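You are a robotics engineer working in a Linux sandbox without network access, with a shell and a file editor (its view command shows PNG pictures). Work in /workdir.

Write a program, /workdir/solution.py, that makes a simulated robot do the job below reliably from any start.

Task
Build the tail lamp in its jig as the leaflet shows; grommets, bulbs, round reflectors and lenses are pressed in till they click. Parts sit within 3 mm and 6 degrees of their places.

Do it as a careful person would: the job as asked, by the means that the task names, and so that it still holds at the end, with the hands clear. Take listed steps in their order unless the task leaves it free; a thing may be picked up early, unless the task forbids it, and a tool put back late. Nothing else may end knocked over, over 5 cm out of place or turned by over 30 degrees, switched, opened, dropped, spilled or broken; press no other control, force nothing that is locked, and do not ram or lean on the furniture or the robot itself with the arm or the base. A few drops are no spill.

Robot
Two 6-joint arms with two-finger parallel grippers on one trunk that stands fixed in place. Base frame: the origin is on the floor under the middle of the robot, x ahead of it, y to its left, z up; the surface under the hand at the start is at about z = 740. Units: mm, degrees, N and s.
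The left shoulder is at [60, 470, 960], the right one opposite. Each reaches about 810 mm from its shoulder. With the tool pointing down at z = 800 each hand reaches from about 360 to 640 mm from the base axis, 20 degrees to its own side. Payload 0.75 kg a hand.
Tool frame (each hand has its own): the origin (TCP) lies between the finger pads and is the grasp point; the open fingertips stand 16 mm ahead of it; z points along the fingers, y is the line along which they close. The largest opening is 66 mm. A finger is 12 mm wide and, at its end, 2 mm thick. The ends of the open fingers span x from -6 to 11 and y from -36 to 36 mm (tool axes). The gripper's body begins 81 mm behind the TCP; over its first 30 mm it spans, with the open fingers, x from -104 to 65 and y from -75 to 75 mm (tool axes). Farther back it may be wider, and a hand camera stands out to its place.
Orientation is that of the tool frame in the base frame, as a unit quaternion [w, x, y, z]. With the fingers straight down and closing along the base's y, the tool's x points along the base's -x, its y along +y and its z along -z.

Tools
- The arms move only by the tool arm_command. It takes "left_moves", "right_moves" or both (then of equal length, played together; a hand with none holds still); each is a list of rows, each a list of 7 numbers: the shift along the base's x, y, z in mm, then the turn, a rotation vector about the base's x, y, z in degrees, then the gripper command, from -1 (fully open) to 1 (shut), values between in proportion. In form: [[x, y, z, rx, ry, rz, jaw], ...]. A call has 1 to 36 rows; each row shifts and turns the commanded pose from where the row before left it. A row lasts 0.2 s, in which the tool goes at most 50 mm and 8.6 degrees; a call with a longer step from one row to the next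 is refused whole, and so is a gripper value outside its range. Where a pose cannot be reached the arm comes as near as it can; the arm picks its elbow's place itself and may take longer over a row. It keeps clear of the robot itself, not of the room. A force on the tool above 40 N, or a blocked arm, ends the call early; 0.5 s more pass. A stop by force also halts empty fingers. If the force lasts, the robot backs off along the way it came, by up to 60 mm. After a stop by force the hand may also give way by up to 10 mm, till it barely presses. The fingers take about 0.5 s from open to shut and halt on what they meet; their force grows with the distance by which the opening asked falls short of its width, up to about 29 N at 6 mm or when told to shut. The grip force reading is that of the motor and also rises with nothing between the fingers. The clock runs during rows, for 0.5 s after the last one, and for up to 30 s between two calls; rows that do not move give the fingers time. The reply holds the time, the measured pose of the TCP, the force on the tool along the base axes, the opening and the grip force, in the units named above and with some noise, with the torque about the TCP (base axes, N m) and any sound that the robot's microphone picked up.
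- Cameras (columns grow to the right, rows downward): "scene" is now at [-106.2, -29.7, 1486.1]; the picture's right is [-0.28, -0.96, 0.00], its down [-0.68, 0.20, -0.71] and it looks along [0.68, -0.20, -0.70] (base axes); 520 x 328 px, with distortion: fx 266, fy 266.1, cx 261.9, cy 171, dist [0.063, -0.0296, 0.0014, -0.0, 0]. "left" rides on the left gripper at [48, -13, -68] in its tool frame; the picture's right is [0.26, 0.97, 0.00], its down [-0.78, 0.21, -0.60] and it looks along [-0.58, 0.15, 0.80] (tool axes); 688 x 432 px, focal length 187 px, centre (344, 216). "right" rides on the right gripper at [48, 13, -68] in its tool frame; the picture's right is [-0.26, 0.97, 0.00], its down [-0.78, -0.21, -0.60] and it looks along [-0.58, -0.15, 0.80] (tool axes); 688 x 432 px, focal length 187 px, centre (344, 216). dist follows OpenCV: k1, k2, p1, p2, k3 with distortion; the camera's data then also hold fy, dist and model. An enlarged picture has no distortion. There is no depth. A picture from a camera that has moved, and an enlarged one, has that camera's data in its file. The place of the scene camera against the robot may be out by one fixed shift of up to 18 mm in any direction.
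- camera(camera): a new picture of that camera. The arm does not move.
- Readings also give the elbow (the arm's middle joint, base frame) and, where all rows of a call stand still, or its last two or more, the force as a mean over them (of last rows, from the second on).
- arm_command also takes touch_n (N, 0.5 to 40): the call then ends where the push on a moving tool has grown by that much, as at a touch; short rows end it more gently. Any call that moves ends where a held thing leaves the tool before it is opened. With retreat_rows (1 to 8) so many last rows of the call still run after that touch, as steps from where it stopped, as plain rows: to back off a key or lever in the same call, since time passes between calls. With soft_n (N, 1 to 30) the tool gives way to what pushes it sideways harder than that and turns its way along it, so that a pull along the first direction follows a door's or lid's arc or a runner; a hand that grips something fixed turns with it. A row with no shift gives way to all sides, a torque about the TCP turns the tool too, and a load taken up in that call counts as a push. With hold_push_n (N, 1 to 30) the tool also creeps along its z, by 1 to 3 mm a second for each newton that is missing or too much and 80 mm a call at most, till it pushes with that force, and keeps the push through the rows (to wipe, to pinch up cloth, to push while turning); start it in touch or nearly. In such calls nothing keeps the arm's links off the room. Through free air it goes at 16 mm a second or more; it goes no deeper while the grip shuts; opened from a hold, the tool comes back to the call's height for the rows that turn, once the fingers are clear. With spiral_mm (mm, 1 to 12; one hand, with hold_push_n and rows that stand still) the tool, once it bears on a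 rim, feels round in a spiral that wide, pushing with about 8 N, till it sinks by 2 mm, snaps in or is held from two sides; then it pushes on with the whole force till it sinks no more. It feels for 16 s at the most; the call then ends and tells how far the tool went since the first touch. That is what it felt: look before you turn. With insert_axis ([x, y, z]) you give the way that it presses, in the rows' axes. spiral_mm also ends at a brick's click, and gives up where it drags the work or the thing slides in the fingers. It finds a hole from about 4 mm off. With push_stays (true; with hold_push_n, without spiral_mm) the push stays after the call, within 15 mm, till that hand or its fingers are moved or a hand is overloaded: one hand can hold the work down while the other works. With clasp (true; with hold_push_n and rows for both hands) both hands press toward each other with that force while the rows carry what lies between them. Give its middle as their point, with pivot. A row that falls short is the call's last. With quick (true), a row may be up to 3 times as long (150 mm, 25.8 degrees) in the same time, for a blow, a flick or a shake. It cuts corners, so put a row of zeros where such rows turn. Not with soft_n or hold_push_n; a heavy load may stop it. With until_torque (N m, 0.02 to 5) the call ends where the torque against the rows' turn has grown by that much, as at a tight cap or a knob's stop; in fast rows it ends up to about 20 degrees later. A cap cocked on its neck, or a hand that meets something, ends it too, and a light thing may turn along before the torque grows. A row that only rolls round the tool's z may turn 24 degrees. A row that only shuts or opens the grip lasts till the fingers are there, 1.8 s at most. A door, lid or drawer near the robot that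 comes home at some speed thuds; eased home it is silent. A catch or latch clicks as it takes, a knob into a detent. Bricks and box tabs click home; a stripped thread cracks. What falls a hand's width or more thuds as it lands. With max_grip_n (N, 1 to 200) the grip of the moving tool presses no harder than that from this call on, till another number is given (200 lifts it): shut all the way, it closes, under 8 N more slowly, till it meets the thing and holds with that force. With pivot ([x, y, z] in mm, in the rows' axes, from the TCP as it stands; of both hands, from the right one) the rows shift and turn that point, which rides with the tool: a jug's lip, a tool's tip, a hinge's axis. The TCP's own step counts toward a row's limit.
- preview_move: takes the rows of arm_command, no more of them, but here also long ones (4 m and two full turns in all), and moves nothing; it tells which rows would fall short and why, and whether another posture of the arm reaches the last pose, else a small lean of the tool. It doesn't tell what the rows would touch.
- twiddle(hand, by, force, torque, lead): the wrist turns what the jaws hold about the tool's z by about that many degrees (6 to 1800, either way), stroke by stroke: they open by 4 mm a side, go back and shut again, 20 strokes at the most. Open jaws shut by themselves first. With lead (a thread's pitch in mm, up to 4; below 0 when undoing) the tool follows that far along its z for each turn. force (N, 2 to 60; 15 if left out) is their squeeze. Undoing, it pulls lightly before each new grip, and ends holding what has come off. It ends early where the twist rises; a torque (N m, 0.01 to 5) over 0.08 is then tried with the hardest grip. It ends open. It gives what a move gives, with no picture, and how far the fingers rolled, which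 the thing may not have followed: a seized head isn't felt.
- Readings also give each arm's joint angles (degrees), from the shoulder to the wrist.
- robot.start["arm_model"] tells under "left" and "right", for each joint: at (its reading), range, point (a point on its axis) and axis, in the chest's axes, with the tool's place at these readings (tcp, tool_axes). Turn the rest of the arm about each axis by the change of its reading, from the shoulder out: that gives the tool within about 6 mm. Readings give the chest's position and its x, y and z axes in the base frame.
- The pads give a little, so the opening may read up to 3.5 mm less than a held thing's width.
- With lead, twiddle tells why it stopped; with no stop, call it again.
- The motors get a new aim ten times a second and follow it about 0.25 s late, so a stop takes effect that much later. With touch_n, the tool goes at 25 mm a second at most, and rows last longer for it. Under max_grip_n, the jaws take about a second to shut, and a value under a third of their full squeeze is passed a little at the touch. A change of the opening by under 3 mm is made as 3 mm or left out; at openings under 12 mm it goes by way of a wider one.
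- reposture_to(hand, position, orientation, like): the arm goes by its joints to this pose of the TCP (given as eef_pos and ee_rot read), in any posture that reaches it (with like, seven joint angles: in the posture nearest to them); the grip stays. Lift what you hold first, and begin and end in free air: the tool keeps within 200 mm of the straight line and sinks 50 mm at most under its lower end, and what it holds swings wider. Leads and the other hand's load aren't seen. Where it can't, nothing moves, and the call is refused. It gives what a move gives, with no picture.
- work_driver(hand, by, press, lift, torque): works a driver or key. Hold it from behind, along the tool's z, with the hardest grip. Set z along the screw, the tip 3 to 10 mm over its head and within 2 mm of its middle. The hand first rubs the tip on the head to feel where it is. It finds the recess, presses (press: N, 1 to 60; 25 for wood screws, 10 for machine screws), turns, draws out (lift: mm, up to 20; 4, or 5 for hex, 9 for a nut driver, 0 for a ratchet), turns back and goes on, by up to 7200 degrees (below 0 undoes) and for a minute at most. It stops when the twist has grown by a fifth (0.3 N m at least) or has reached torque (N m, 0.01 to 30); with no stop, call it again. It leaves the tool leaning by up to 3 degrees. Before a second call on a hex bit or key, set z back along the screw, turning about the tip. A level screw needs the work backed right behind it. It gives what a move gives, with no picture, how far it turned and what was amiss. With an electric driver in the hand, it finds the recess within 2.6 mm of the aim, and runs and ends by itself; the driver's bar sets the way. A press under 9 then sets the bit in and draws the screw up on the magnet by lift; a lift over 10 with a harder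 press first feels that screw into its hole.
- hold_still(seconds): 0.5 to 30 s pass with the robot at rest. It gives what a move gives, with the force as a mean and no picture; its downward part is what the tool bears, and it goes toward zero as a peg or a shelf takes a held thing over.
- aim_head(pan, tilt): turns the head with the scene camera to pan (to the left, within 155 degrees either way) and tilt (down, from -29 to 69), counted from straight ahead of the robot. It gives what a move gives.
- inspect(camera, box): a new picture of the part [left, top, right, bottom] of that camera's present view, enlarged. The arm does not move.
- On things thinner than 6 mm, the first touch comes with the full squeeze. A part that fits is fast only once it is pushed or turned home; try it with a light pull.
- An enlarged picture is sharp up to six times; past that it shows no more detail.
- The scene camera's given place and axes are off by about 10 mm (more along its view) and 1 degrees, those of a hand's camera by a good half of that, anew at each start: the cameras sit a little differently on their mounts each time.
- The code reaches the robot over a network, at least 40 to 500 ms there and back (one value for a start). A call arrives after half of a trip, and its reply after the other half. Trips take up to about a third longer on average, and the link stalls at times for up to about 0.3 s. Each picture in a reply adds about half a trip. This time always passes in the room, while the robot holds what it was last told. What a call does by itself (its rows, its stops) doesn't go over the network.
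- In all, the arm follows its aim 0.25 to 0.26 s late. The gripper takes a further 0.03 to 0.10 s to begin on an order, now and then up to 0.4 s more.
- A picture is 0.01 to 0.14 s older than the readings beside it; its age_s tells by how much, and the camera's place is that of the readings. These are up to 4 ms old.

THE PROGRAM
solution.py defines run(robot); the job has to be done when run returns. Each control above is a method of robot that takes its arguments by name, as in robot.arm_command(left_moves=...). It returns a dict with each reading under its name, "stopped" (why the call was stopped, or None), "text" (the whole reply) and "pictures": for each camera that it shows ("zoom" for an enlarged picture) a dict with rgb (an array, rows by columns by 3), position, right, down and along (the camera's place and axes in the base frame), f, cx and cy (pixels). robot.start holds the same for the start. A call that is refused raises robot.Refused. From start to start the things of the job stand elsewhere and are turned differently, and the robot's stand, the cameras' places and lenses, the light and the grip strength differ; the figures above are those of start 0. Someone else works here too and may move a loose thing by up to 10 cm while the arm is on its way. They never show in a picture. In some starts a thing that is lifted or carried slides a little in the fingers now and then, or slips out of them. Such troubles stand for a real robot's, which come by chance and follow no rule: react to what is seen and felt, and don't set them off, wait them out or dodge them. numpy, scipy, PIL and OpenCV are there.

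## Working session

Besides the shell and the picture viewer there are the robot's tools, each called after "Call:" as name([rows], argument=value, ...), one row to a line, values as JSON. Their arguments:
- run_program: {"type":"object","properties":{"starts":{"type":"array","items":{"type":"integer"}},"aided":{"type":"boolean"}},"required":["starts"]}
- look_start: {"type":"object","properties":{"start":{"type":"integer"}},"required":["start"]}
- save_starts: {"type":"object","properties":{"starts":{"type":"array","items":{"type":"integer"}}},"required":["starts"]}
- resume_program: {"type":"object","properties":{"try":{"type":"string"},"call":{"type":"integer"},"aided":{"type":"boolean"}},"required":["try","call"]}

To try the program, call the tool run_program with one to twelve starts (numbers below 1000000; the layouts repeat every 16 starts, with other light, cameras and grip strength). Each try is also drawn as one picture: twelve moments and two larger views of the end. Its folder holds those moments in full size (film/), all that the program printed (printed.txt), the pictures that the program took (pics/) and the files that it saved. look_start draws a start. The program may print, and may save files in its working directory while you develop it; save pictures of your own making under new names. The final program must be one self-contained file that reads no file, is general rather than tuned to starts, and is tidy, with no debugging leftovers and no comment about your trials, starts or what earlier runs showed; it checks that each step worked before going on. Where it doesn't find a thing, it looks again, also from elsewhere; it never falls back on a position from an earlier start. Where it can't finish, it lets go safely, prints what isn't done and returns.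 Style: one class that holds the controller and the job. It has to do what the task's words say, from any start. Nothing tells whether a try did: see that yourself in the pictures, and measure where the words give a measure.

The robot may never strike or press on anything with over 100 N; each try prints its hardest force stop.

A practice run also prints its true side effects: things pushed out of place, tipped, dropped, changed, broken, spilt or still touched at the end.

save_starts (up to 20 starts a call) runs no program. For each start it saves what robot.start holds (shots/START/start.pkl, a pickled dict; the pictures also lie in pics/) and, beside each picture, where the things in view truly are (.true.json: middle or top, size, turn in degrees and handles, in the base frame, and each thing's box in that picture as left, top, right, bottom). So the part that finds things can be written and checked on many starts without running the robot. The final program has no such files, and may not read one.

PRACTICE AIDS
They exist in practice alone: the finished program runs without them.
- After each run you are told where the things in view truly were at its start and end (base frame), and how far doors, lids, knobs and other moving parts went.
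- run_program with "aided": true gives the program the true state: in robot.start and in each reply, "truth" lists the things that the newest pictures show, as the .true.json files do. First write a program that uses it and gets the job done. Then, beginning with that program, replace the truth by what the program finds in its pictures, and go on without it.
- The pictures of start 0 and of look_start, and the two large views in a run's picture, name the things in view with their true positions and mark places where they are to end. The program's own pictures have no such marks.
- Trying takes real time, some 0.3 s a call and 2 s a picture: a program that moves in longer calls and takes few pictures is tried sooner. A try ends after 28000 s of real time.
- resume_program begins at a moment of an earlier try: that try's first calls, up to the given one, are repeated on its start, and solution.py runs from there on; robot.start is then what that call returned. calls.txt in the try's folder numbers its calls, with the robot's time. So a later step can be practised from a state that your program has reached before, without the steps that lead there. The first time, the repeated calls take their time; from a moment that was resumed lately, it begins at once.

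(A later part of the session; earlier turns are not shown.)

```bash
cd /workdir && cat src/e_move.py src/f_plan.py
```

```text
    # ------------------------------------------------------------ moving

    def tool(self, arm):
        return self.world(arm.tool)

    def pinch(self, arm):
        return apply(self.tool(arm), PINCH)

    def opening(self, arm):
        return self.reply[arm.hand + '_opening']

    def joints_for(self, arm, T):
        """The joint readings at which the tool truly is at T."""
        joints = inverse(arm.hand, inv(arm.links.parent.T) @ T @ inv(arm.tool.T))
        return joints - self.error_terms(joints - arm.links.errors[:6]) @ arm.links.errors

    def command(self, arm, aims, rest=0, **options):
        """Sends an arm through joint aims, one row each where that is slow enough; tells whether it got through."""
        rows, jaw = [], float(np.clip(1 - arm.jaw / 33, -1, 1))
        for joints in aims:
            T = forward(arm.hand, joints)
            step = np.r_[T[:3, 3] - arm.aim[:3, 3], rotvec(T @ inv(arm.aim))]
            parts = int(max(norm(step[:3]) / 48, norm(step[3:]) / 8.4)) + 1
            rows += [[*(step / parts).tolist(), jaw]] * parts
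            arm.aim = T
        rows += [[0, 0, 0, 0, 0, 0, jaw]] * rest
        for first in range(0, len(rows), 36):
            self.reply = self.robot.arm_command(**{arm.hand + '_moves': rows[first:first + 36]}, **options)
            self.follow(arm, self.reading(arm.hand))
            self.clicked |= any(sound in str(self.reply.get('heard')) for sound in ('click', 'snap'))
            if self.reply['stopped']:
                arm.aim = self.reading(arm.hand)
                return False
            if any('out of reach' in key for key in self.reply):
                arm.astray = True
                raise Setback(f'the {arm.hand} hand fell short of its place')
        return True

    def balance(self, joints):
        """The aim under which the joints stay at these readings."""
        return joints - DROOP - self.error_terms(joints)[:, 6:] @ SAG

    def trace(self, arm, path, rest=1):
        """Moves the tool through true poses, aiming each joint ahead by what its friction will hold back."""
        route = np.array([arm.links.joints] + [self.joints_for(arm, T) for T in path])
        ahead = (4 * np.diff(route, axis=0)).clip(-FRICTION, FRICTION)
        if not self.command(arm, [self.balance(q) + lead for q, lead in zip(route[1:], ahead)], rest):
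            raise Setback(f'the {arm.hand} arm was stopped: {self.reply["stopped"]}')
        return arm.links.joints - route[-1]

    def glide(self, arm, T, speed=10, rest=1):
        """A straight move at `speed` mm a row."""
        start = self.tool(arm)
        step = gap(start, T)
        rows = int(max(norm(step[:3]) / speed, norm(step[3:]) / 6)) + 1
        return self.trace(arm, [nudge(start, step * (k + 1) / rows) for k in range(rows)], rest)

    def settle(self, arm, T, within, tries, point=PINCH, weights=(1, 1, 0.5)):
        """Moves through free air to T and corrects until a point of the tool is that near; gives what is left."""
        for _ in range(tries):
            trust = 0.3 if norm(gap(self.tool(arm), T)[:3]) < 12 else 0.15
            self.glide(arm, T)
            arm.aim = nudge(arm.aim, trust * gap(T, self.tool(arm)).clip(-4, 4))
            miss = apply(self.tool(arm), point) - apply(T, point)
            if norm(miss * weights) < within:
                break
        return miss

    def grip(self, arm, opening, force=200):
        arm.jaw = min(opening, 66)
        if not self.command(arm, [], 3, max_grip_n=force):
            self.command(arm, [], 3)

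    def travel(self, arm, goal, opening=None):
        """Goes up, across and down to a pose, high enough for the hand and its load to clear everything."""
        for other in self.arms.values():
            if other is not arm and not other.parked:
                self.park(other)
        arm.parked = False
        self.cross(arm, goal, opening)

    def park(self, arm):
        self.cross(arm, pose(PARK[arm.hand]) @ turn(y=180))
        if arm.astray:  # a move that fell short has shifted the robot's aim
            arm.aim, arm.astray = forward(arm.hand, self.balance(arm.links.joints)), False
        arm.parked = True

    def cross(self, arm, goal, opening=None):
        start, relief = self.tool(arm), cv2.dilate(self.relief(arm.held)[0], np.ones((41, 41), 'u1'))
        first, last = inverse(arm.hand, start), inverse(arm.hand, goal)
        way = gap(start, goal)
        rows = int(max(norm(way[:3]) / 34, norm(way[3:]) / 7, abs(last - first).max() / 9)) + 1
        path = [forward(arm.hand, q) for q in np.linspace(first, last, 2 * rows + 1)]
        path = [shift(*-leeway(T, self.wall).clip(-99, 0)) @ T for T in path]
        points = np.vstack([*hand_points(self.opening(arm)), hand_points(opening or self.opening(arm))[0]]
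                           + ([apply(arm.held.T, arm.held.model.points)] if arm.held else []))
        cruise = max(T[2, 3] + (sample(relief.T, P[:, :2] - GRID) - P[:, 2]).max() + 17
                     for T in path for P in [apply(T, points)])
        path = [shift(z=max(min(cruise, BENCH + 230) - T[2, 3], 0)) @ T for T in path[::2]]
        rise, fall = path[0][2, 3] - start[2, 3], path[-1][2, 3] - goal[2, 3]
        path = path[:1] * (2 if rise > 5 else 0) + path[1:] + path[-1:] * int(fall > 10)
        arm.jaw = opening or arm.jaw
        self.trace(arm, path + [shift(z=z) @ goal for z in np.linspace(fall, 0, int(np.ceil(fall / 20)) + 1)[1:]])

    def push(self, arm, T, force, rows=3):
        """Pushes with about that force (a vector) while the tool, in touch, is kept at T."""
        joints = self.joints_for(arm, T)
        load = torques(arm.hand, joints, force) / STIFFNESS
        slip = (4 * (self.joints_for(arm, pose(2 * unit(force)) @ T) - arm.links.joints)).clip(-FRICTION, FRICTION)
        start, end = inverse(arm.hand, arm.aim), self.balance(joints) + load + slip
        end[1:3] = min(end[1], 68), max(end[2], 25)
        return self.command(arm, np.linspace(start, end, rows + 1)[1:], 1)

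    def ease(self, arm):
        """Takes the push off, so that nothing springs when the fingers open."""
        self.command(arm, [self.balance(arm.links.joints)], 1)

    # ------------------------------------------------------------ planning

    def relief(self, *but):
        """Height maps of all that stands on the bench, each grown by one of the margins."""
        height = np.full(GRID_SIZE, BENCH, 'f4')
        quads = np.concatenate([np.zeros((0, 4, 3))] + [
            apply(W, solid.quads[solid.normals @ W[2, :3] > 0.15])
            for thing in self.known(*but) for W in [self.world(thing)] for solid in thing.model.shape])
        corners, tops = ((quads[..., 1::-1] - GRID[::-1]) * 8).round().astype('i4'), quads[..., 2].max(1)
        for k in np.argsort(tops):
            cv2.fillConvexPoly(height, corners[k], tops[k], shift=3)
        height = np.maximum(height, BENCH + self.clutter)
        return [cv2.dilate(height, disc(margin)) + margin for margin in MARGINS]

    @staticmethod
    def crowding(relief, tools, opening):
        """How near to things the hand comes at each of these poses: 0 when clear, infinite when it touches."""
        cost = np.zeros(len(tools))
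        fingers, body = hand_points(opening)
        for points, levels in ((fingers, zip(relief, (0, 0, 0, 0), (np.inf, 2, 0.7, 0.2))),
                               (body, zip(relief[-1:] * 3, (0, 6, 15), (np.inf, 1, 0.3)))):
            P = points @ tools[:, :3, :3].transpose(0, 2, 1) + tools[:, None, :3, 3]
            for height, room, price in levels:
                cost[(P[..., 2] - sample(height.T, P[..., :2] - GRID) < room).any(1)] += price
        return cost

    def pose_costs(self, relief, tools, opening, touch=np.inf):
        """For each hand, what it costs to come down on each of these tool poses."""
        slant, roll = 180 - lean(tools), np.degrees(np.arcsin(abs(tools[:, 2, 1]).clip(0, 1)))
        costs, fair = np.full((2, len(tools)), np.inf), np.flatnonzero((slant < 62) & (roll < 27))
        if len(fair):
            low, high = tools[fair], shift(z=30) @ tools[fair]
            costs[:, fair] = ([np.maximum(strain(hand, low, self.wall), strain(hand, high, self.wall)) for hand in HANDS]
                              + (slant[fair] / 45) ** 4 + (roll[fair] / 20) ** 2)
        fair = np.flatnonzero(np.isfinite(costs).any(0))
        costs[:, fair] += self.crowding(relief, tools[fair], min(opening, 66)).clip(0, touch)
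        return costs

    def place_costs(self, relief, name, W, fitting=False):
        """For each hand and each grasp that differs by more than a likeness, the cost of having a part at W."""
        G = self.grasps[name]
        costs = self.pose_costs(relief, W @ G, HANDLING[name].width + (6 if fitting else 9))
        if fitting:
            tilt = np.degrees(np.arctan2(-G[:, 2, 0], -G[:, 2, 2]))
            costs = costs + ((tilt - (15 if 'bulb' in name else 5)) / 35) ** 2
        return costs.reshape(2, KINDS[name].symmetry or 36, -1)

    def resting_places(self, relief, part):
        """Poses on free, flat spots where a part can be put down in order to take it anew."""
        model, height = part.model, relief[0]
        flat = (cv2.dilate(height, disc(1)) - cv2.erode(height, disc(1)) < 1) & (height < BENCH + 11) & (self.bench > 0)
        room = cv2.distanceTransform(flat.astype('u1'), cv2.DIST_L2, 3)[::5, ::5]
        free = room > norm(model.points[:, :2], axis=1).max() + 8
        spots, room, places = np.argwhere(free) * 5 + GRID, room[free], []
        if not len(spots):
            return places
        reach = np.array([norm(spots - SHOULDER[hand][:2], axis=1) for hand in HANDS])
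        far = norm(spots - self.middle(part)[:2], axis=1)
        wishes = [reach.max(0)] + [abs(reach[k] - ideal) + 0.3 * far for k in (0, 1) for ideal in (380, 480)]
        tilts = HANDLING[part.name].stops
        for k in {np.argmin(wish - 2 * room.clip(0, 70)) for wish in wishes}:
            for tilt in tilts:
                for yaw in range(0, 360 if tilt else 360 // (model.symmetry or 360), 30):
                    R = turn(z=yaw) @ turn(x=tilt) @ pose(-model.centre)
                    floor = height[tuple(spots[k] - GRID)]
                    places.append(shift(*spots[k], floor - apply(R, model.points)[:, 2].min()) @ R)
        return places

    def plan(self, part, seats):
        """The first leg of the cheapest way to a seat: the arm, the grasp, and where to put the part down, if at all."""
        relief, name = self.relief(part), part.name
        take = self.place_costs(relief, name, self.world(part))
        fits = np.array([self.place_costs(relief, name, self.world(seat), True).min(1) for seat in seats])
        fits -= 1.1 * fits.min((1, 2), keepdims=True).clip(0, 20)  # the easy seats are kept for the awkward parts
        onward, places = [fits.min(0)], [None]
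        if (take.min(1) + onward[0]).min() > take.min() + REGRASP:
            places += self.resting_places(relief, part)
        if len(places) > 1:
            stops = np.array([self.place_costs(relief, name, W).min(1) for W in places[1:]])
            rest = onward[0]
            for _ in range(3):
                through = stops + REGRASP + (stops + rest).min((1, 2), keepdims=True)
                rest = np.minimum(rest, through.min(0))
            onward += list(through)
        total = np.array(onward) + take.min(1)
        place, hand, grasp = np.unravel_index(total.argmin(), total.shape)
        return Record(cost=total.min(), part=part, seat=seats[fits[:, hand, grasp].argmin()], stop=places[place],
                      arm=self.arms[HANDS[hand]],
                      grasp=self.grasps[name][take[hand, :, grasp].argmin() * total.shape[2] + grasp])

    def release_pose(self, arm, places):
        """The one of these places at which the hand best puts its part, and the likeness of the part for it."""
        options, relief = likenesses(arm.held.model), self.relief(arm.held)
        tools = (shift(z=1.5) @ np.array(places)[:, None] @ options @ inv(arm.held.T)).reshape(-1, 4, 4)
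        costs = self.pose_costs(relief, tools, HANDLING[arm.held.name].width + 6, 6)[HANDS.index(arm.hand)]
        if np.isinf(costs.min()):
            raise Setback(f'the {arm.held.name} lies awkwardly in the fingers')
        place, like = divmod(costs.argmin(), len(options))
        return places[place], options[like]

    def stretch(self, W):
        """For poses W of the jig: how far the arms that have the parts on their side must stretch and tilt to fit them."""
        total = 0
        for seat in self.seats:
            side = sum(self.middle(part)[1] for part in self.known() if part.name == seat.name)
            away = (W @ seat.T)[:, :2, 3] - SHOULDER['left' if side > 0 else 'right'][:2]
            long = KINDS[seat.name].radius > 40
            setback = np.arange(-130, 131, 10)[:, None]
            span = norm(away - setback[..., None] * (W[:, :2, 0] if long else unit(away)), axis=2)
            cost = ((span - 540).clip(0) / 35) ** 3 + (setback / 100) ** 2
            total += cost.min(0) * (4 if seat.parent is self.jig else 1)
        return total

    def plan_slide(self):
        """Where to slide the jig so that both arms reach it well, and by which grasp; None if it may stay."""
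        start, relief = self.world(self.jig), self.relief(self.jig)
        room = cv2.distanceTransform(((relief[0] < BENCH + 3) & (self.bench > 0)).astype('u1'), cv2.DIST_L2, 3).T
        low, high = self.jig.model.points.min(0), self.jig.model.points.max(0)
        sole = np.mgrid[low[0]:high[0]:24j, low[1]:high[1]:14j, :1].reshape(3, -1).T

        def moved(x, y, yaw):
            return shift(x, y) @ start @ turn(z=yaw)

        def clearance(step):
            return sample(room, apply(moved(*step), sole)[:, :2] - GRID).min()

        steps = np.mgrid[-160:21:10, -100:151:10, -28:29:4].reshape(3, -1).T
        gains = (self.stretch(start[None]) - self.stretch(np.array([moved(*step) for step in steps]))
                 - norm(steps / (50, 50, 10), axis=1))
        least = min(clearance((0, 0, 0)) - 1, 12)
        best = next((k for k in np.argsort(-gains)[:(gains > SLIDE).sum()]
                     if all(clearance(share * steps[k]) > least for share in (1, 0.75, 0.5, 0.25))), None)
        if best is None:
            return None
        goal = moved(*steps[best])
        G = np.array([shift(x, y) @ grasp for x, y, _ in JIG_HOLDS for grasp in self.grasps['jig']])
        costs = (self.pose_costs(relief, start @ G, 66) + self.pose_costs(relief, goal @ G, 66)
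                 + abs(G[:, 1, 3]) / 30 * (1 + abs(gap(start, goal)[[0, 5]]) @ (0.05, 0.2)))
        hand, grasp = np.unravel_index(costs.argmin(), costs.shape)
        return Record(arm=self.arms[HANDS[hand]], grasp=G[grasp], goal=goal, cost=costs.min(),
                      width=JIG_HOLDS[grasp * len(JIG_HOLDS) // len(G)][2])
```

```bash
cd /workdir && cat src/g_job.py
```

```text
    # ------------------------------------------------------------ looking round

    def survey(self):
        """Takes the hands out of the way and finds everything on the bench."""
        for arm in self.arms.values():
            if not arm.parked:
                self.park(arm)
        if not self.head.aimed:
            self.reply = self.robot.aim_head(pan=0, tilt=52)
        tiles = [self.robot.inspect(camera='scene', box=[x, y, x + 104, y + 65])['pictures']['zoom']
                 for y in (106, 167) for x in (108, 200, 292, 384)]
        if not self.head.aimed:
            self.head.T, self.head.aimed = self.camera_pose(tiles[0]), True
        self.take_stock(make_view(self.head, *stitch(tiles)))

    def viewpoints(self, arm, target, azimuth, distance, stances):
        """Tool poses, with their costs, that have the hand's camera that far from a point and looking at it.

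        A stance is the tool's tilt with the slope at which the camera looks down.
        """
        relief, options = self.relief(), []
        for swing in (0, -30, 30, -60, 60, -100, 100, -140, 140):
            for tilt, slope in stances:
                heading = turn(z=azimuth + swing)
                eye = apply(pose(target) @ heading @ turn(y=slope), [-distance, 0, 0])
                T = pose(eye) @ heading @ turn(y=180 - tilt) @ pose(-arm.camera.T[:3, 3])
                while inverse(arm.hand, T)[2] < 42:
                    T[:2, 3] -= 10 * unit(T[:2, 3] - SHOULDER[arm.hand][:2])
                cost = (strain(arm.hand, T, self.wall) + self.crowding(relief, shift(z=-10) @ T[None], 66)[0]
                        + (swing / 70) ** 2 + slope / 50 + norm(apply(T, arm.camera.T[:3, 3]) - eye) / 60)
                options += [(cost, T)] * int(np.isfinite(cost))
        return options

    def view_from(self, arm, options, opening=66):
        if not options:
            raise Setback(f'the {arm.hand} hand finds no place to look from')
        self.travel(arm, min(options, key=lambda option: option[0])[1], opening)

    def orient(self, view, *but):
        """Places a hand's picture by the large things that it shows."""
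        eye = inv(self.world(view.camera))
        shown = [(len(outline(view, thing.model.shape, eye @ self.world(thing))[0]), thing)
                 for thing in self.known(*but) if thing.model.radius > 100 and thing.parent is not view.camera.parent]
        return [thing for count, thing in sorted(shown, key=lambda item: -item[0])[:2]
                if count > 100 and self.observe(view, thing)]

    def calibrate(self, arm):
        """Learns where the hand's camera sits by the fingers, and the arm's errors by the things on the bench."""
        landmark = self.housing if arm.hand == 'left' else self.trays[0]
        for thing, swing, tilt, opening in ((self.jig, 0, 15, 66), (landmark, 30, 0, 24), (self.jig, -35, 30, 66),
                                            (landmark, -30, 25, 66), (self.jig, 40, 10, 66)):
            target = self.middle(thing if thing.found else self.jig)
            azimuth = bearing(target - SHOULDER[arm.hand]) + swing
            self.view_from(arm, self.viewpoints(arm, target, azimuth, 230, [(tilt, 50), (0, 70)]), opening)
            if swing in (0, 30):
                fingers = kind(finger_shape(self.opening(arm))[:2])
                view = self.look(arm, apply(self.tool(arm), [4, 0, 0]), 25 + opening / 4)
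                fit = self.sighting(view, arm.tool, fingers, lambda _: [])
                if fit.score > 0.35:
                    self.fuse(arm.camera, arm.tool, fit.T, fit.information)
            self.orient(self.look(arm))

    def loose(self, name):
        return [part for part in self.known() if part.name == name and not part.seat]

    def seek(self, name):
        """Looks for a missing part with the head camera, then from above with the hands' cameras."""
        self.survey()
        spots = [np.array([x, y, BENCH]) for x in (370, 520, 670) for y in range(-550, 551, 220)]
        home = self.middle(self.trays[name in ('housing', 'reflector', 'red lens', 'amber lens')])
        for spot in sorted(spots, key=lambda point: norm(point - home)):
            if self.loose(name):
                return
            arm = self.arms['left' if spot[1] > 0 else 'right']
            self.view_from(arm, self.viewpoints(arm, spot, bearing(spot - SHOULDER[arm.hand]), 300, [(5, 75), (15, 60)]))
            self.orient(self.look(arm))
            view = self.look(arm, spot, 115)
            view.colours, view.scale = colour_maps(view.rgb), view.f / apply(inv(self.world(arm.camera)), spot)[2]
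            view.workplace = 1 - silhouette(view, [(finger_shape(66), inv(arm.camera.T))], 4)
            self.find(view, name)
        if not self.loose(name):
            self.mirages.clear()
            raise Setback(f'no {name} is to be seen')

    def examine(self, arm, part, azimuth):
        """Looks at a loose part from the side, if need be from two, and finds out just how it lies."""
        centre, options = self.middle(part), []
        for cost, T in self.viewpoints(arm, centre, azimuth, 165 + part.model.radius / 2, [(20, 42), (5, 50), (5, 65)]):
            eye = inv(T @ arm.camera.T)
            covered = hidden(apply(eye @ self.world(part), part.model.points[::7]),
                             [(thing.model.shape, eye @ self.world(thing)) for thing in self.known(part)])
            options.append((cost + 4 * covered.mean(), T))
        for _ in range(2):
            self.view_from(arm, options)
            view = self.look(arm, centre, part.model.radius + 25)
            self.orient(view, part)
            if part.model.radius > 40:
                if self.observe(view, part, 0.4, [6, 6, 1, 1, 1, 6]):
                    return
            else:
                view.colours = colour_maps(view.rgb)
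                self.unexplained(view, part)
                heart = apply(self.relative(arm.camera, part)[0], part.model.shape[0].centre)
                fit = self.recognise(view, part, project(view, heart))
                if fit.score > 0.35 and fit.merit > 0.3:
                    return self.adopt(view, part, fit)
            options = [(cost - norm(gap(T, self.tool(arm))) / 60, T) for cost, T in options]
        self.miss(part)

    def miss(self, thing):
        self.mirages.append((thing.name, self.middle(thing)))
        thing.found = False
        raise Setback(f'the {thing.name} is not where it was seen')

    # ------------------------------------------------------------ handling

    def holds(self, arm):
        return -5 < self.opening(arm) - HANDLING[arm.held.name].width < 3

    def reach_for(self, arm, thing, grasp, width):
        """Comes down on a thing till the open fingers stand round it."""

        def above(height):
            T = self.world(thing) @ grasp
            return pose(height * unit(UP - T[2, 1] * T[:3, 1])) @ T

        top = apply(self.world(thing), thing.model.points)[:, 2].max() - apply(above(0), PINCH)[2]
        self.travel(arm, above(top + 28), 66)
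        self.loosen(thing, [0.5, 0.5, 0, 0, 0, 0.5])
        if not self.observe(self.look(arm, self.middle(thing), thing.model.radius + 10), thing, 0.35, [6, 6, 0, 0, 0, 8]):
            self.miss(thing)
        arm.jaw = min(width + 9, 66)
        self.settle(arm, above(top + 9), 2, 3)
        if norm(self.settle(arm, above(0), 1.4, 4, weights=(0.7, 0.7, 1))) > 4:
            raise Setback(f'the fingers did not get round the {thing.name}')

    def take(self, arm, part, grasp):
        """Grips a part, checks by their opening that the fingers have it, and lifts it."""
        self.reach_for(arm, part, grasp, HANDLING[part.name].width)
        self.grip(arm, 0, 16 if part.name == 'grommet' else 200)
        arm.held, arm.origin = part, self.world(part)
        self.attach(part, arm.tool)
        if not self.holds(arm):
            raise Setback(f'the fingers did not close on the {part.name}')
        self.loosen(part, [0.7, 1.5, 0.5, 3, 2, 3], self.tool(arm) @ pose(PINCH))
        self.lift(arm)

    def lift(self, arm, height=30):
        self.glide(arm, shift(z=height) @ self.tool(arm), rest=0)

    def let_go(self, arm, parent=None, height=38):
        """Opens the fingers a little and draws them up and away."""
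        part, arm.held = arm.held, None
        self.ease(arm)
        self.attach(part, parent)
        self.loosen(part, [1, 1, 2, 4, 4, 3])
        self.grip(arm, max(HANDLING[part.name].width, self.opening(arm)) + 6)
        self.lift(arm, height)

    def sight(self, arm, seat=None):
        """Measures the held part and its seat, or else the things round it, in one picture."""
        part, pads = arm.held, self.tool(arm) @ pose(PINCH)
        if not self.holds(arm):
            raise Setback(f'the {part.name} has slipped out')
        aim = (self.middle(part) + self.world(seat or part)[:3, 3]) / 2
        view = self.look(arm, aim, part.model.radius + 22)
        self.loosen(part, [0.3, 0.1, 0.3, 0.5, 2, 0.5], pads)
        if not self.observe(view, part, 0.3, [4, 0.5, 4, 3, 12, 3], pads):
            raise Setback(f'the {part.name} has turned in the fingers')
        if seat:
            self.loosen(seat.parent, [0.3, 0.3, 0, 0, 0, 0.15])
            if not self.observe(view, seat.parent, 0.3, [4, 4, 0.5, 0, 0, 2]) and seat.parent is self.housing:
                raise Setback('the housing is not where it was seen')
            if part is self.housing:
                view = self.glance(self.middle(part))
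                self.observe(view, self.jig, 0.25)
                self.observe(view, part, 0.25)
        else:
            self.orient(view)

    def put_down(self, arm, places):
        """Sets the held part down gently at the best of these places."""
        part, (W, like) = arm.held, self.release_pose(arm, places)

        def over(height):
            return shift(z=height) @ W @ like @ inv(part.T)

        self.travel(arm, over(22))
        with suppress(Setback):
            self.sight(arm)
        self.settle(arm, over(3), 2, 2)
        self.push(arm, over(0), -2 * UP)
        self.let_go(arm)

    def slide_jig(self, plan):
        """Grips the jig, bears half of its weight and draws it over the bench, as hard as it takes."""
        arm, pull, done = plan.arm, 5, 0
        self.reach_for(arm, self.jig, plan.grasp, plan.width)
        self.grip(arm, 0)
        start = self.world(self.jig)
        grasp, way = inv(start) @ self.tool(arm), gap(start, plan.goal)
        length = norm(way * (1, 1, 0, 0, 0, 2))

        def place():
            heading = turn(z=bearing(self.tool(arm)[:, 1]) - bearing(grasp[:, 1]))
            return shift(*(self.pinch(arm) - apply(heading @ grasp, PINCH))[:2], BENCH) @ heading

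        for _ in range(40):
            if done > length - 4 or abs(self.opening(arm) - plan.width) > 5:
                break
            force = pull * start[:3, :3] @ way[:3] / length + 15 * UP
            if not self.push(arm, nudge(start, way * min(1, (done + 8) / length)) @ grasp, force):
                break
            before, done = done, gap(start, place()) @ (way * (1, 1, 0, 0, 0, 4)) / length
            pull = np.clip(pull + 2 - (done - before) / 4, 0, 24)
        self.assume(self.jig, place(), [6, 6, 0.2, 0.05, 0.05, 4])
        self.ease(arm)
        self.grip(arm, plan.width + 14)
        self.lift(arm, 80)
        if not self.observe(self.look(arm), self.jig) or done < length - 20:
            raise Setback('the jig did not slide to its place')

    # ------------------------------------------------------------ fitting

    def offset(self, part, seat):
        """The shift of a part from its seat, and the least turn that would bring it there."""
        S, W = self.world(seat), self.world(part)
        D = inv(S) @ W
        angle = norm(rotvec(likenesses(part.model) @ D), axis=1).min() if part.model.symmetry else lean(D)
        return W[:3, 3] - S[:3, 3], angle

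    def insert(self, arm, seat):
        """Feels the held part into its seat, trying round it where it meets the rim, and pushes it down."""
        part, how, (_, like) = arm.held, HANDLING[seat.name], self.release_pose(arm, [self.world(seat)])

        def over(height, aside=(0, 0)):
            return shift(*aside, height) @ self.world(seat) @ like @ inv(part.T)

        def height():
            return self.offset(part, seat)[0][2]

        self.travel(arm, over(how.entry + 22))
        self.sight(arm, seat)
        for attempt, aside in enumerate(SEEK):
            if attempt % 2 == 0:
                self.settle(arm, over(how.entry + 6), 2, 2, part.T[:3, 3])
                self.sight(arm, seat)
            self.settle(arm, over(how.entry + 3, aside), 1, 4, part.T[:3, 3])
            self.push(arm, over(how.entry - 1, aside), -3 * UP)
            for force in (5, 8):
                self.push(arm, over(height(), aside), -force * UP)
            if height() > how.entry - 2.2 and not self.clicked:
                continue
            aside = self.offset(part, seat)[0][:2] / 2
            for force in range(10, how.push + 1, 4):
                if self.clicked or not self.push(arm, over(height(), aside), -force * UP):
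                    break
            if self.clicked:
                return
            self.ease(arm)
            self.sight(arm, seat)
            if height() < how.entry - 2.2:
                return
        raise Setback(f'the {part.name} does not go in')

    def press(self, arm, part, seat):
        """Presses on a part's top with the fingertips, harder and harder till it clicks or is down."""
        how, heading = HANDLING[part.name], pose(R=self.tool(arm)[:3, :3])
        tip = np.array([4 - np.clip(30 * heading[2, 0], -5, 5), 0, 16])
        top = apply(self.world(part), part.model.height * UP)

        def over(z):
            return shift(*top[:2], z) @ heading @ pose(-tip)

        self.grip(arm, how.tips)
        self.settle(arm, over(top[2] + 5), 1.2, 4, tip)
        self.push(arm, over(top[2]), -4 * UP)
        for force in (10, 16, 22, 26, 30, 34) if how.clicks else (8, 12, 14):
            if self.clicked or not self.push(arm, over(apply(self.tool(arm), tip)[2]), -force * UP):
                break
        self.ease(arm)
        self.loosen(part, [0.7, 0.7, 3, 3, 3, 1])
        self.lift(arm, 25)

    def fit(self, arm, seat):
        """Puts the held part into its seat and makes sure that it is home."""
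        part, how, self.clicked = arm.held, HANDLING[seat.name], False
        self.insert(arm, seat)
        self.let_go(arm, seat.parent, 30)
        for presses in range(4):
            if how.clicks and self.clicked:
                break
            view = self.look(arm, self.middle(part), part.model.radius + 25)
            self.observe(view, seat.parent)
            self.assume(part, seat.T, [0.5, 0.5, 3, 1.5, 1.5, 1], seat.parent)
            seen = self.observe(view, part, 0.3, [3, 3, 4, 10, 10, 3])
            shifted, turned = self.offset(part, seat)
            proud = shifted[2] + part.model.radius * np.radians(lean(part.T))
            if seen and norm(shifted) < 2.4 and turned < 6 and proud < (1 if how.clicks else 3) and presses >= 2 * how.clicks:
                break
            if not seen or presses == 3 or not how.tips or shifted[2] > how.entry or norm(shifted[:2]) > 4:
                self.attach(part, None)
                raise Setback(f'the {part.name} is not home')
            self.press(arm, part, seat)
        part.seat, seat.part = seat, part
        if how.clicks:
            self.assume(part, seat.T, np.full(6, 0.3), seat.parent)

    # ------------------------------------------------------------ the job

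    def advance(self, seats):
        """Takes the handiest part for one of these seats and fits it, or puts it down for a better grasp."""
        name = seats[0].name
        if not self.loose(name):
            self.seek(name)
        plan = min((self.plan(part, seats) for part in self.loose(name)),
                   key=lambda option: (not self.on_lamp(option.part), option.cost))
        part, centre = plan.part, self.middle(plan.part)
        if np.isfinite(plan.cost):
            self.examine(plan.arm, part, bearing((self.world(part) @ plan.grasp)[:, 1]) - 90)
        else:
            hand = 'left' if centre[1] > 0 else 'right'
            self.examine(self.arms[hand], part, bearing(centre - SHOULDER[hand]))
        plan = self.plan(part, seats)
        if np.isinf(plan.cost):
            raise Setback(f'there is no way to bring the {name} to its seat')
        self.take(plan.arm, part, plan.grasp)
        if plan.stop is None:
            self.fit(plan.arm, plan.seat)
        else:
            self.put_down(plan.arm, [plan.stop])

    def clear_hands(self):
        """After a setback: sets down what a hand still holds and draws the hands up."""
        for arm in self.arms.values():
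            part = arm.held
            if part and self.holds(arm):
                with suppress(Setback):
                    self.lift(arm)
                    self.put_down(arm, [arm.origin] + self.resting_places(self.relief(part), part))
            with suppress(Setback):
                if arm.held:
                    self.let_go(arm)
                    part.found = False
                elif not arm.parked:
                    self.lift(arm)

    def persist(self, step, done, tries):
        """Repeats a step till it is done, with a fresh look after every setback; tells whether it got done."""
        look = False
        for _ in range(tries):
            if done():
                break
            try:
                if look:
                    self.survey()
                look = False
                step()
            except Setback as trouble:
                print(f'Trying again: {trouble}.')
                self.clear_hands()
                look = True
        return done()

    def prepare(self):
        """Finds the things, learns the arms' errors and brings the jig within easy reach."""
        if not self.jig.found:
            self.survey()
        if not self.jig.found:
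            raise Setback('the jig is not to be seen')
        for arm in self.arms.values():
            if not arm.calibrated:
                self.calibrate(arm)
                arm.calibrated = True
        self.map_bench()
        plan = self.plan_slide()
        if plan and np.isfinite(plan.cost):
            self.slide_jig(plan)
        self.ready = True

    def build(self):
        """Goes through the leaflet's steps in their order."""

        def open_seats():
            return [seat for seat in self.seats if seat.name == name and not seat.part]

        if self.persist(self.prepare, lambda: self.ready, 4):
            for name in dict.fromkeys(seat.name for seat in self.seats):
                if not self.persist(lambda: self.advance(open_seats()), lambda: not open_seats(), 8 + 3 * len(open_seats())):
                    break
        for arm in self.arms.values():
            with suppress(Setback):
                if not arm.parked:
                    self.park(arm)
        undone = [seat.name for seat in self.seats if not seat.part]
        print('Not fitted: ' + ', '.join(undone) if undone else 'The tail lamp is built.')


def run(robot):
    LampBuilder(robot).build()
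```

```bash
cd /workdir && cat dev/harness.py dev/full.py dev/t6.py dev/t4.py dev/base.py dev/ed.py dev/lg.py all.sh
```

```text
# ======================= dev harness
import pickle, time, sys, traceback, os, glob
np.set_printoptions(precision=1, suppress=True, linewidth=200)
NAMES = {'lamp jig': 'jig', 'lamp housing': 'housing', 'reflector bowl': 'bowl', 'steel collar': 'collar', 'round reflector': 'reflector', 'rubber grommet': 'grommet'}
LOG = open('dbg.txt', 'w')
def say(*a): print(*a, file=LOG, flush=True)
class Recorder:
    def __init__(s, robot): s.r = robot; s.start = robot.start; s.n = 0; s.truth = robot.start.get('truth'); s.f = open('log.pkl', 'wb'); s.put('start', {}, robot.start); s.clock = robot.start.get('clock', 0)
    def put(s, name, k, a):
        a = dict(a); a['pictures'] = {k: dict(p, rgb=None) for k, p in (a.get('pictures') or {}).items()}; pickle.dump((name, k, a), s.f); s.f.flush()
    def __getattr__(s, name):
        def call(**k):
            a = getattr(s.r, name)(**k); s.n += 1; s.put(name, k, a); s.truth = a.get('truth') or s.truth; s.clock = a.get('clock', s.clock)
            if a.get('stopped') or a.get('heard') not in (None, 'snap'): say('!!', s.n, a.get('stopped'), a.get('heard'))
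            return a
        return call
def overlay(view, items, name, crop=True):
    img = (255 * (view.rgb / 255) ** .75).astype('u1')
    for (shape, T, blk), col in zip(items, [(255, 0, 0), (0, 255, 0), (0, 255, 255)]):
        P, _, _ = outline(view, shape, T, blk, step=4); uv = (project(view, apply(T, P)) + .5).astype(int); img[uv[:, 1], uv[:, 0]] = col
    os.makedirs('o', exist_ok=True); cv2.putText(img, name, (4, 14), 0, .5, (255, 255, 0), 1); cv2.imwrite('o/' + name.split()[0] + '.jpg', img[:, :, ::-1], [1, 93])
class Dev(LampBuilder):
    def sighting(self, view, frame, model, around):
        T, H = self.relative(view.camera, frame); fit = super().sighting(view, frame, model, around); n = getattr(frame, 'name', 'fingers')
        if view.size[0] < 1000:
            say('  see', self.robot.n, n, 'sc %.2f' % fit.score, 'innov', gap(T, fit.T), 'sd', np.sqrt(np.diag(H @ self.covariance @ H.T)))
            overlay(view, [(model.shape, T, around(T)), (model.shape, fit.T, around(fit.T))], '%04d_%s%s %.2f' % (self.robot.n, n.replace(' ', ''), 'W' * os.path.exists('o/%04d_%s.jpg' % (self.robot.n, n.replace(' ', ''))), fit.score))
        return fit
    def recognise(self, view, thing, pixel):
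        fit = super().recognise(view, thing, pixel)
        if view.camera is not self.head:
            T = self.relative(view.camera, thing)[0]; say('  rec', self.robot.n, thing.name, 'sc %.2f m %.2f' % (fit.score, fit.merit), 'lean %.0f' % lean(fit.world), 'moved', apply(fit.world, thing.model.centre) - self.middle(thing))
            overlay(view, [(thing.model.shape, T, []), (thing.model.shape, fit.T, [])], '%04d_R%s %.2f' % (self.robot.n, thing.name.replace(' ', ''), fit.score))
        return fit
    def take_stock(self, view):
        super().take_stock(view); eye = inv(self.world(self.head)); img = view.rgb.copy()
        B = [(x.model.shape, eye @ self.world(x)) for x in self.known()]
        for k, (m, T) in enumerate(B):
            P, _, _ = outline(view, m, T, B[:k] + B[k + 1:], step=1.5); uv = (project(view, apply(T, P)) + .5).astype(int); img[uv[:, 1], uv[:, 0]] = [(0, 255, 0), (0, 255, 255), (255, 0, 255), (255, 255, 0)][k % 4]
        os.makedirs('o', exist_ok=True); cv2.imwrite('o/%04d_survey.jpg' % self.robot.n, img[:, :, ::-1], [1, 93]); say('survey', self.robot.n, 'missing', [x.name for x in self.things if not x.found])
    def advance(self, seats):
        self.save(); super().advance(seats)
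    def plan(self, part, seats):
        p = self.last = super().plan(part, seats); return p
    def examine(self, arm, part, azimuth):
        say('EXAM', part.name, self.middle(part).round(), 'lean %.0f cost %.1f' % (lean(self.world(part)), self.last.cost), arm.hand); super().examine(arm, part, azimuth); say('  ', self.err(part))
    def take(self, arm, part, grasp):
        p = self.last; T = self.world(part) @ grasp
        say('TAKE', part.name, arm.hand, 'cost %.1f gtilt %.0f slant %.0f' % (p.cost, np.degrees(np.arctan2(-grasp[2, 0], -grasp[2, 2])), 180 - lean(T)), 'seat', p.seat.T[:2, 3], 'stop', None if p.stop is None else (p.stop[:3, 3].round(), round(lean(p.stop))))
        super().take(arm, part, grasp)
    def grip(self, arm, opening, force=200):
        super().grip(arm, opening, force)
        if opening == 0: say('  grip', self.robot.n, self.opening(arm), self.reply[arm.hand + '_gripper_force'])
    def fit(self, arm, seat):
        self.cur = arm.held, seat; t = self.robot.clock; self.tries = 0
        try: super().fit(arm, seat); say('DONE', seat.name, 'tries', self.tries, 'C' * self.clicked, 't=%.0f' % self.robot.clock, self.offset(seat.part, seat)[0], self.err(seat.part))
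        finally: self.cur = None
    def press(self, arm, part, seat):
        d, a = self.offset(part, seat); say('PRESS', self.robot.n, d, '%.1f' % a); self.cur = None; super().press(arm, part, seat)
    def push(self, arm, T, force, rows=3):
        cur = getattr(self, 'cur', None)
        if cur and force[2] == -3: self.tries += 1; say('  hover', self.robot.n, self.offset(*cur)[0])
        r = super().push(arm, T, force, rows); d, a = self.offset(*cur) if cur else (self.pinch(arm), 0)
        say('  F%.0f' % norm(force), self.robot.n, d, '%.1f' % a, np.round(self.reply[arm.hand + '_ft_force']), self.opening(arm), 'C' * self.clicked); return r
    def settle(self, arm, T, *a, **k):
        n = self.robot.n; m = super().settle(arm, T, *a, **k); say('  set', self.robot.n, self.robot.n - n, m); return m
    def sight(self, arm, seat=None):
        T = arm.held.T; super().sight(arm, seat); say('  inhand', self.robot.n, gap(T @ shift(z=HANDLING[arm.held.name].low), arm.held.T @ shift(z=HANDLING[arm.held.name].low)))
    def clear_hands(self):
        say('SETBACK', self.robot.n, sys.exc_info()[1]); super().clear_hands()
    def err(self, thing):
        c = [t for t in self.robot.truth or [] if NAMES.get(t['name'], t['name']) == thing.name]
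        if not c: return '?'
        t = min(c, key=lambda t: norm(self.middle(thing) - t['centre'])); W = self.world(thing)
        return 'e%s %stilt %.0f/%s' % (self.middle(thing) - t['centre'], 'yaw %.0f/%.0f ' % (bearing(W[:, 0]) % 180, t.get('yaw') % 180) if thing.model.symmetry else '', lean(W), t.get('tilt'))
    def save(self):
        d = dict(self.__dict__); d.pop('robot'); d.pop('grasps'); d.pop('last', 0); d['reply'] = {k: x for k, x in self.reply.items() if k != 'pictures'}
        os.makedirs('st', exist_ok=True); pickle.dump(d, open('st/%d.pkl' % self.robot.n, 'wb')); say('STATE', self.robot.n, 't=%.0f' % self.robot.clock)
    @classmethod
    def load(cls, r, name, n):
        b = cls.__new__(cls); b.__dict__.update(pickle.load(open(f'/workdir/runs/{name}/st/{n}.pkl', 'rb'))); b.robot = r; r.n = n
        b.grasps = {name: grasps(name) for name in HANDLING}
        for t in b.things: t.model = KINDS[t.name]
        return b
    def state(self, arm, tag=''):
        h = arm.hand; say(' ', tag, self.robot.n, 'pinch', self.pinch(arm), 'F', self.reply[h + '_ft_force'], 'open', self.opening(arm), self.reply[h + '_gripper_force'])
    def snap(self, arm, point, radius=45):
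        whole = dict(f=266, cx=262, cy=171); c = apply(inv(self.world(self.head)), point); u = np.array([262, 171]) + 266 * c[:2] / c[2]
        self.robot.inspect(camera='scene', box=np.r_[u - (70, 44), u + (70, 44)].round().astype(int).tolist())
def run(robot):
    r = Recorder(robot)
    try: main(r)
    except Exception: traceback.print_exc(file=sys.stdout); traceback.print_exc(file=LOG)
def main(r):
    b=Dev(r); b.build(); b.save(); b.snap(None,b.middle(b.housing)); import resource; u=resource.getrusage(0); say('END cpu %.0f rss %d'%(u.ru_utime,u.ru_maxrss/1e3))
exec(open('dev/base.py').read())
def state(i):
    b=LampBuilder(Record(start=pickle.load(open(f'shots/{i}/start.pkl','rb')))); g=b.grasps; b.__dict__.update(pickle.load(open(f'v/state{i}.pkl','rb'))); b.grasps=g; [setattr(t,'model',KINDS[t.name]) for t in b.things]; return b
def tiltof(G): return np.degrees(np.arctan2(-G[2,0],-G[2,2]))
def why(b,part,s):
    r=b.relief(part); flat=[x*0+700 for x in r]; f=lambda r,W,fit=False:b.place_costs(r,part.name,W,fit).min((1,2)).round(1)
    return '\n    %s at %s lean %d: take %s free %s | seat %s %s free %s | places %d'%(part.name,b.middle(part).round(),lean(b.world(part)),f(r,b.world(part)),f(flat,b.world(part)),s.T[:2,3],f(r,b.world(s),True),f(flat,b.world(s),True),len(b.resting_places(r,part)))
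if __name__=='__main__':
  for i in map(int,sys.argv[1:]):
    b=state(i); t0=time.time(); out=[]
    p=b.plan_slide()
    if p: out.append('JIG %s y%d'%(apply(p.goal,[0,0,0])[:2].round(),bearing(p.goal[:,0]))); b.jig.T=p.goal
    for s in b.seats:
        S=[x for x in b.seats if x.name==s.name and not x.part]
        c=[b.plan(p,S) for p in b.loose(s.name)]
        if not c: out.append(s.name+'?'); continue
        p=min(c,key=lambda p:p.cost); s=p.seat
        if p.cost>3.5: out.append(why(b,p.part,s)+' => %s%d%s/%.1f'%(p.arm.hand[0].upper(),tiltof(p.grasp),'*%d'%lean(p.stop) if p.stop is not None else '',p.cost))
        p.part.T,p.part.parent,p.part.seat,s.part=s.T,s.parent,s,p.part
    print(i,*out,flush=True)
exec(open('dev/base.py').read())
N={'lamp jig':'jig','lamp housing':'housing','reflector bowl':'bowl','steel collar':'collar','round reflector':'reflector'}
for i in map(int,sys.argv[1:]):
    tiles,tr=oldsurvey(i); b=LampBuilder(Record(start=pickle.load(open(f'shots/{i}/start.pkl','rb')))); b.head.T=campose(tiles[0]); t0=time.time()
    v=make_view(b.head,*stitch(tiles)); b.take_stock(v)
    j=tr[0]; b.fuse(None,b.jig,pose(j['centre'])@turn(z=j['yaw'])@pose(-b.jig.model.centre),np.diag([4,4,0,0,0,4.]))
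    out=[]
    for t in tr:
        n=N.get(t['name'],t['name']); c=[x for x in b.known() if x.name==n]
        if n not in KINDS or not c: continue
        x=min(c,key=lambda x:norm(b.middle(x)-t['centre'])); W=b.world(x); P=apply(W,x.model.points); d=b.middle(x)-t['centre']; dt=lean(W)-t['tilt']
        s=x.model.symmetry; dy=((bearing(W[:,0])-t['yaw']+180/s)%(360/s)-180/s) if s and t['tilt']<10 else 0
        if norm(d)>8 or abs(dt)>8 or abs(dy)>8: out.append('%s%s d%s tilt %d/%d dy %d sc %.2f'%(n,t['centre'][:2],d.round(),lean(W),t['tilt'],dy,x.fit.score))
    print(i,'%.0fs'%(time.time()-t0),'missing',[x.name for x in b.things if not x.found],'low',['%s %.2f %.2f'%(x.name,x.fit.score,x.fit.merit) for x in b.known() if x.fit.merit<.55],*['\n    '+o for o in out],flush=True)
    eye=inv(b.head.T); im=draw(v,[(x.model.shape,eye@b.world(x)) for x in b.known()],step=1.5,gamma=1)
    for x in b.known(): cv2.putText(im,'%s%d/%d'%(x.name[:1],100*x.fit.score,lean(x.T)),tuple(project(v,apply(eye,b.middle(x))).astype(int)+[12,-12]),0,.42,(0,0,255),1)
    cv2.imwrite(f'v/s{i}.png',im[:,:,::-1]); b.robot=None; b.reply={k:x for k,x in b.reply.items() if k!='pictures'}; pickle.dump(b.__dict__,open(f'v/state{i}.pkl','wb'))
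import sys,glob,json,pickle,time,os
os.environ.setdefault('OMP_NUM_THREADS','1'); os.environ.setdefault('OPENBLAS_NUM_THREADS','1')
open('/tmp/_sol%d.py'%os.getpid(),'w').write(SRC:=''.join(open(f).read() for f in sorted(glob.glob('/workdir/src/*.py'))))
exec(compile(SRC,'/tmp/_sol%d.py'%os.getpid(),'exec'))
sys.path.insert(0,'/workdir')
from ortho import load
np.set_printoptions(precision=2,suppress=True,linewidth=170)
def campose(p):
    U,_,Vt=np.linalg.svd(np.c_[p['right'],p['down'],p['along']]); return pose(p['position'],U@Vt)
def oldsurvey(i):
    d=glob.glob(f'/workdir/runs/00[567]_start{i}')[0]
    return [load(f) for f in sorted(glob.glob(d+'/pics/*zoom.png'))],pickle.load(open(d+'/truth.pkl','rb'))
def draw(view,bodies,sc=1,img=None,step=3,gamma=.75):
    img=cv2.resize((255*(view.rgb/255)**gamma).astype('u1'),None,fx=sc,fy=sc,interpolation=cv2.INTER_CUBIC) if img is None else img
    cols=[(0,255,0),(0,255,255),(255,0,255),(255,255,0)]
    for k,(m,T) in enumerate(bodies):
        P,D,_=outline(view,m,T,bodies[:k]+bodies[k+1:],step=step/sc)
        uv=((project(view,apply(T,P))+.5)*sc).astype(int); img[uv[:,1],uv[:,0]]=cols[k%4]
    return img
def sheet(I,cols,name='v/a.png',sc=1):
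    I=[cv2.resize(i,None,fx=sc,fy=sc,interpolation=cv2.INTER_AREA) for i in I]
    h=max(i.shape[0] for i in I); w=max(i.shape[1] for i in I); M=np.zeros((-(-len(I)//cols)*h,cols*w,3),'u1')
    for k,i in enumerate(I): M[k//cols*h:k//cols*h+i.shape[0],k%cols*w:k%cols*w+i.shape[1]]=i
    cv2.imwrite(name,M[:,:,::-1])
def readlog(name):
    f=open(f'/workdir/runs/{name}/log.pkl','rb'); L=[]
    while True:
        try: L.append(pickle.load(f))
        except Exception: return L
def readpose(a,h):
    w,x,y,z=a[h+'_ee_rot']; return pose(a[h+'_eef_pos'],Rotation.from_quat([x,y,z,w]).as_matrix())
def picmap(run):
    L=readlog(run); pics=sorted(glob.glob(f'/workdir/runs/{run}/pics/*.png'),key=lambda f:int(os.path.basename(f).split('_')[0])); need=sum(len(a['pictures']) for n,k,a in L[1:]); pics=pics[len(pics)-need:]
    return {i:pics.pop(0) for i,(n,k,a) in enumerate(L) if i and a['pictures']}
def observations(runs,pick):
    for run in runs:
        P=picmap(run)
        for d in pickle.load(open(f'/workdir/v/obs_{run}.pkl','rb')):
            d=Record(**d)
            if pick(d):
                d.view=make_view(None,cv2.imread(P[d.n])[:,:,::-1].copy(),d.f,*(d.centre+.5)); d.fingers=[(finger_shape(d.opening),inv(d.cam))]; yield d
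def crop(d,T,model,r=110,img=None):
    u,v=project(d.view,apply(T,model.centre)).astype(int); I=cv2.copyMakeBorder(d.view.rgb if img is None else img,r,r,r,r,0); return I[v:v+2*r,u:u+2*r].copy()
def sub(f,*pairs):
    f='/workdir/src/'+f+'.py' if '/' not in f else f; s=open(f).read()
    for a,b in zip(pairs[::2],pairs[1::2]):
        assert s.count(a)==1,(s.count(a),a); s=s.replace(a,b)
    open(f,'w').write(s)
def redef(f,text,name=None):
    """replace function(s) by name"""
    import re
    f='/workdir/src/'+f+'.py'; s=open(f).read(); text=text.strip('\n')
    ind=re.match(r' *',text).group(); name=name or re.search(r"def (\w+)",text).group(1)
    m=re.search(r'^(%s@staticmethod\n)?%sdef %s\(.*\n(?:(?:%s .*)?\n)*'%(ind,ind,name,ind),s,re.M); assert m,name
    tail=len(m.group())-len(m.group().rstrip('\n'))
    open(f,'w').write(s[:m.start()]+text+'\n'*tail+s[m.end():])
# lg.py RUN START [from to] [v]: compact log
import sys,re
a=sys.argv; lo,hi=(int(a[3]),int(a[4])) if len(a)>4 else (0,1e9); v='v' in a[3:]; n=0; out=''
for l in open(f'/workdir/runs/{a[1]}_start{a[2]}/dbg.txt'):
    l=re.sub(r' sd \[.*','',l.strip()); l=re.sub(r' +',' ',l).replace('[ ','[').replace(' ]',']'); l=re.sub(r'(\d)\.([ \]])',r'\1\2',l).replace('-0 ','0 ').replace('-0]','0]').replace('innov ','').replace('array','')
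    m=re.match(r'(see|set|inhand|rec|grip|hover|F\d+|SETBACK|STATE|survey|PRESS|!!) (\d+)',l); n=int(m.group(2)) if m else n
    if not lo<=n<=hi or l=='?' or (l.startswith(('see','set','inhand')) and not v): continue
    if l.startswith('STATE'): out+='\n@%d'%n; continue
    if re.match(r'F\d',l):
        m=re.match(r'(F\d+) \d+ (\[.*?\]) (\S+) (\[.*?\]) (\S+) ?(C?)',l); l=m.group(1)+m.group(2)+(m.group(3)+m.group(4)+m.group(5) if v else '')+m.group(6)
    out+=('\n' if re.match('TAKE|SETBACK|PRESS|hover|!!|END|Trace|File',l) else ' ')+l[:170]
print(out)
#!/bin/bash
cd /workdir; python3 $1 0 1 2 3 4 5 6 7 > /tmp/a.txt 2>&1 & python3 $1 8 9 10 11 12 13 14 15 > /tmp/b.txt 2>&1; wait; cat /tmp/a.txt /tmp/b.txt | sed -E 's/ +/ /g; s/\[ /[/g; s/\.? ?\]/]/g; s/\. / /g'
```

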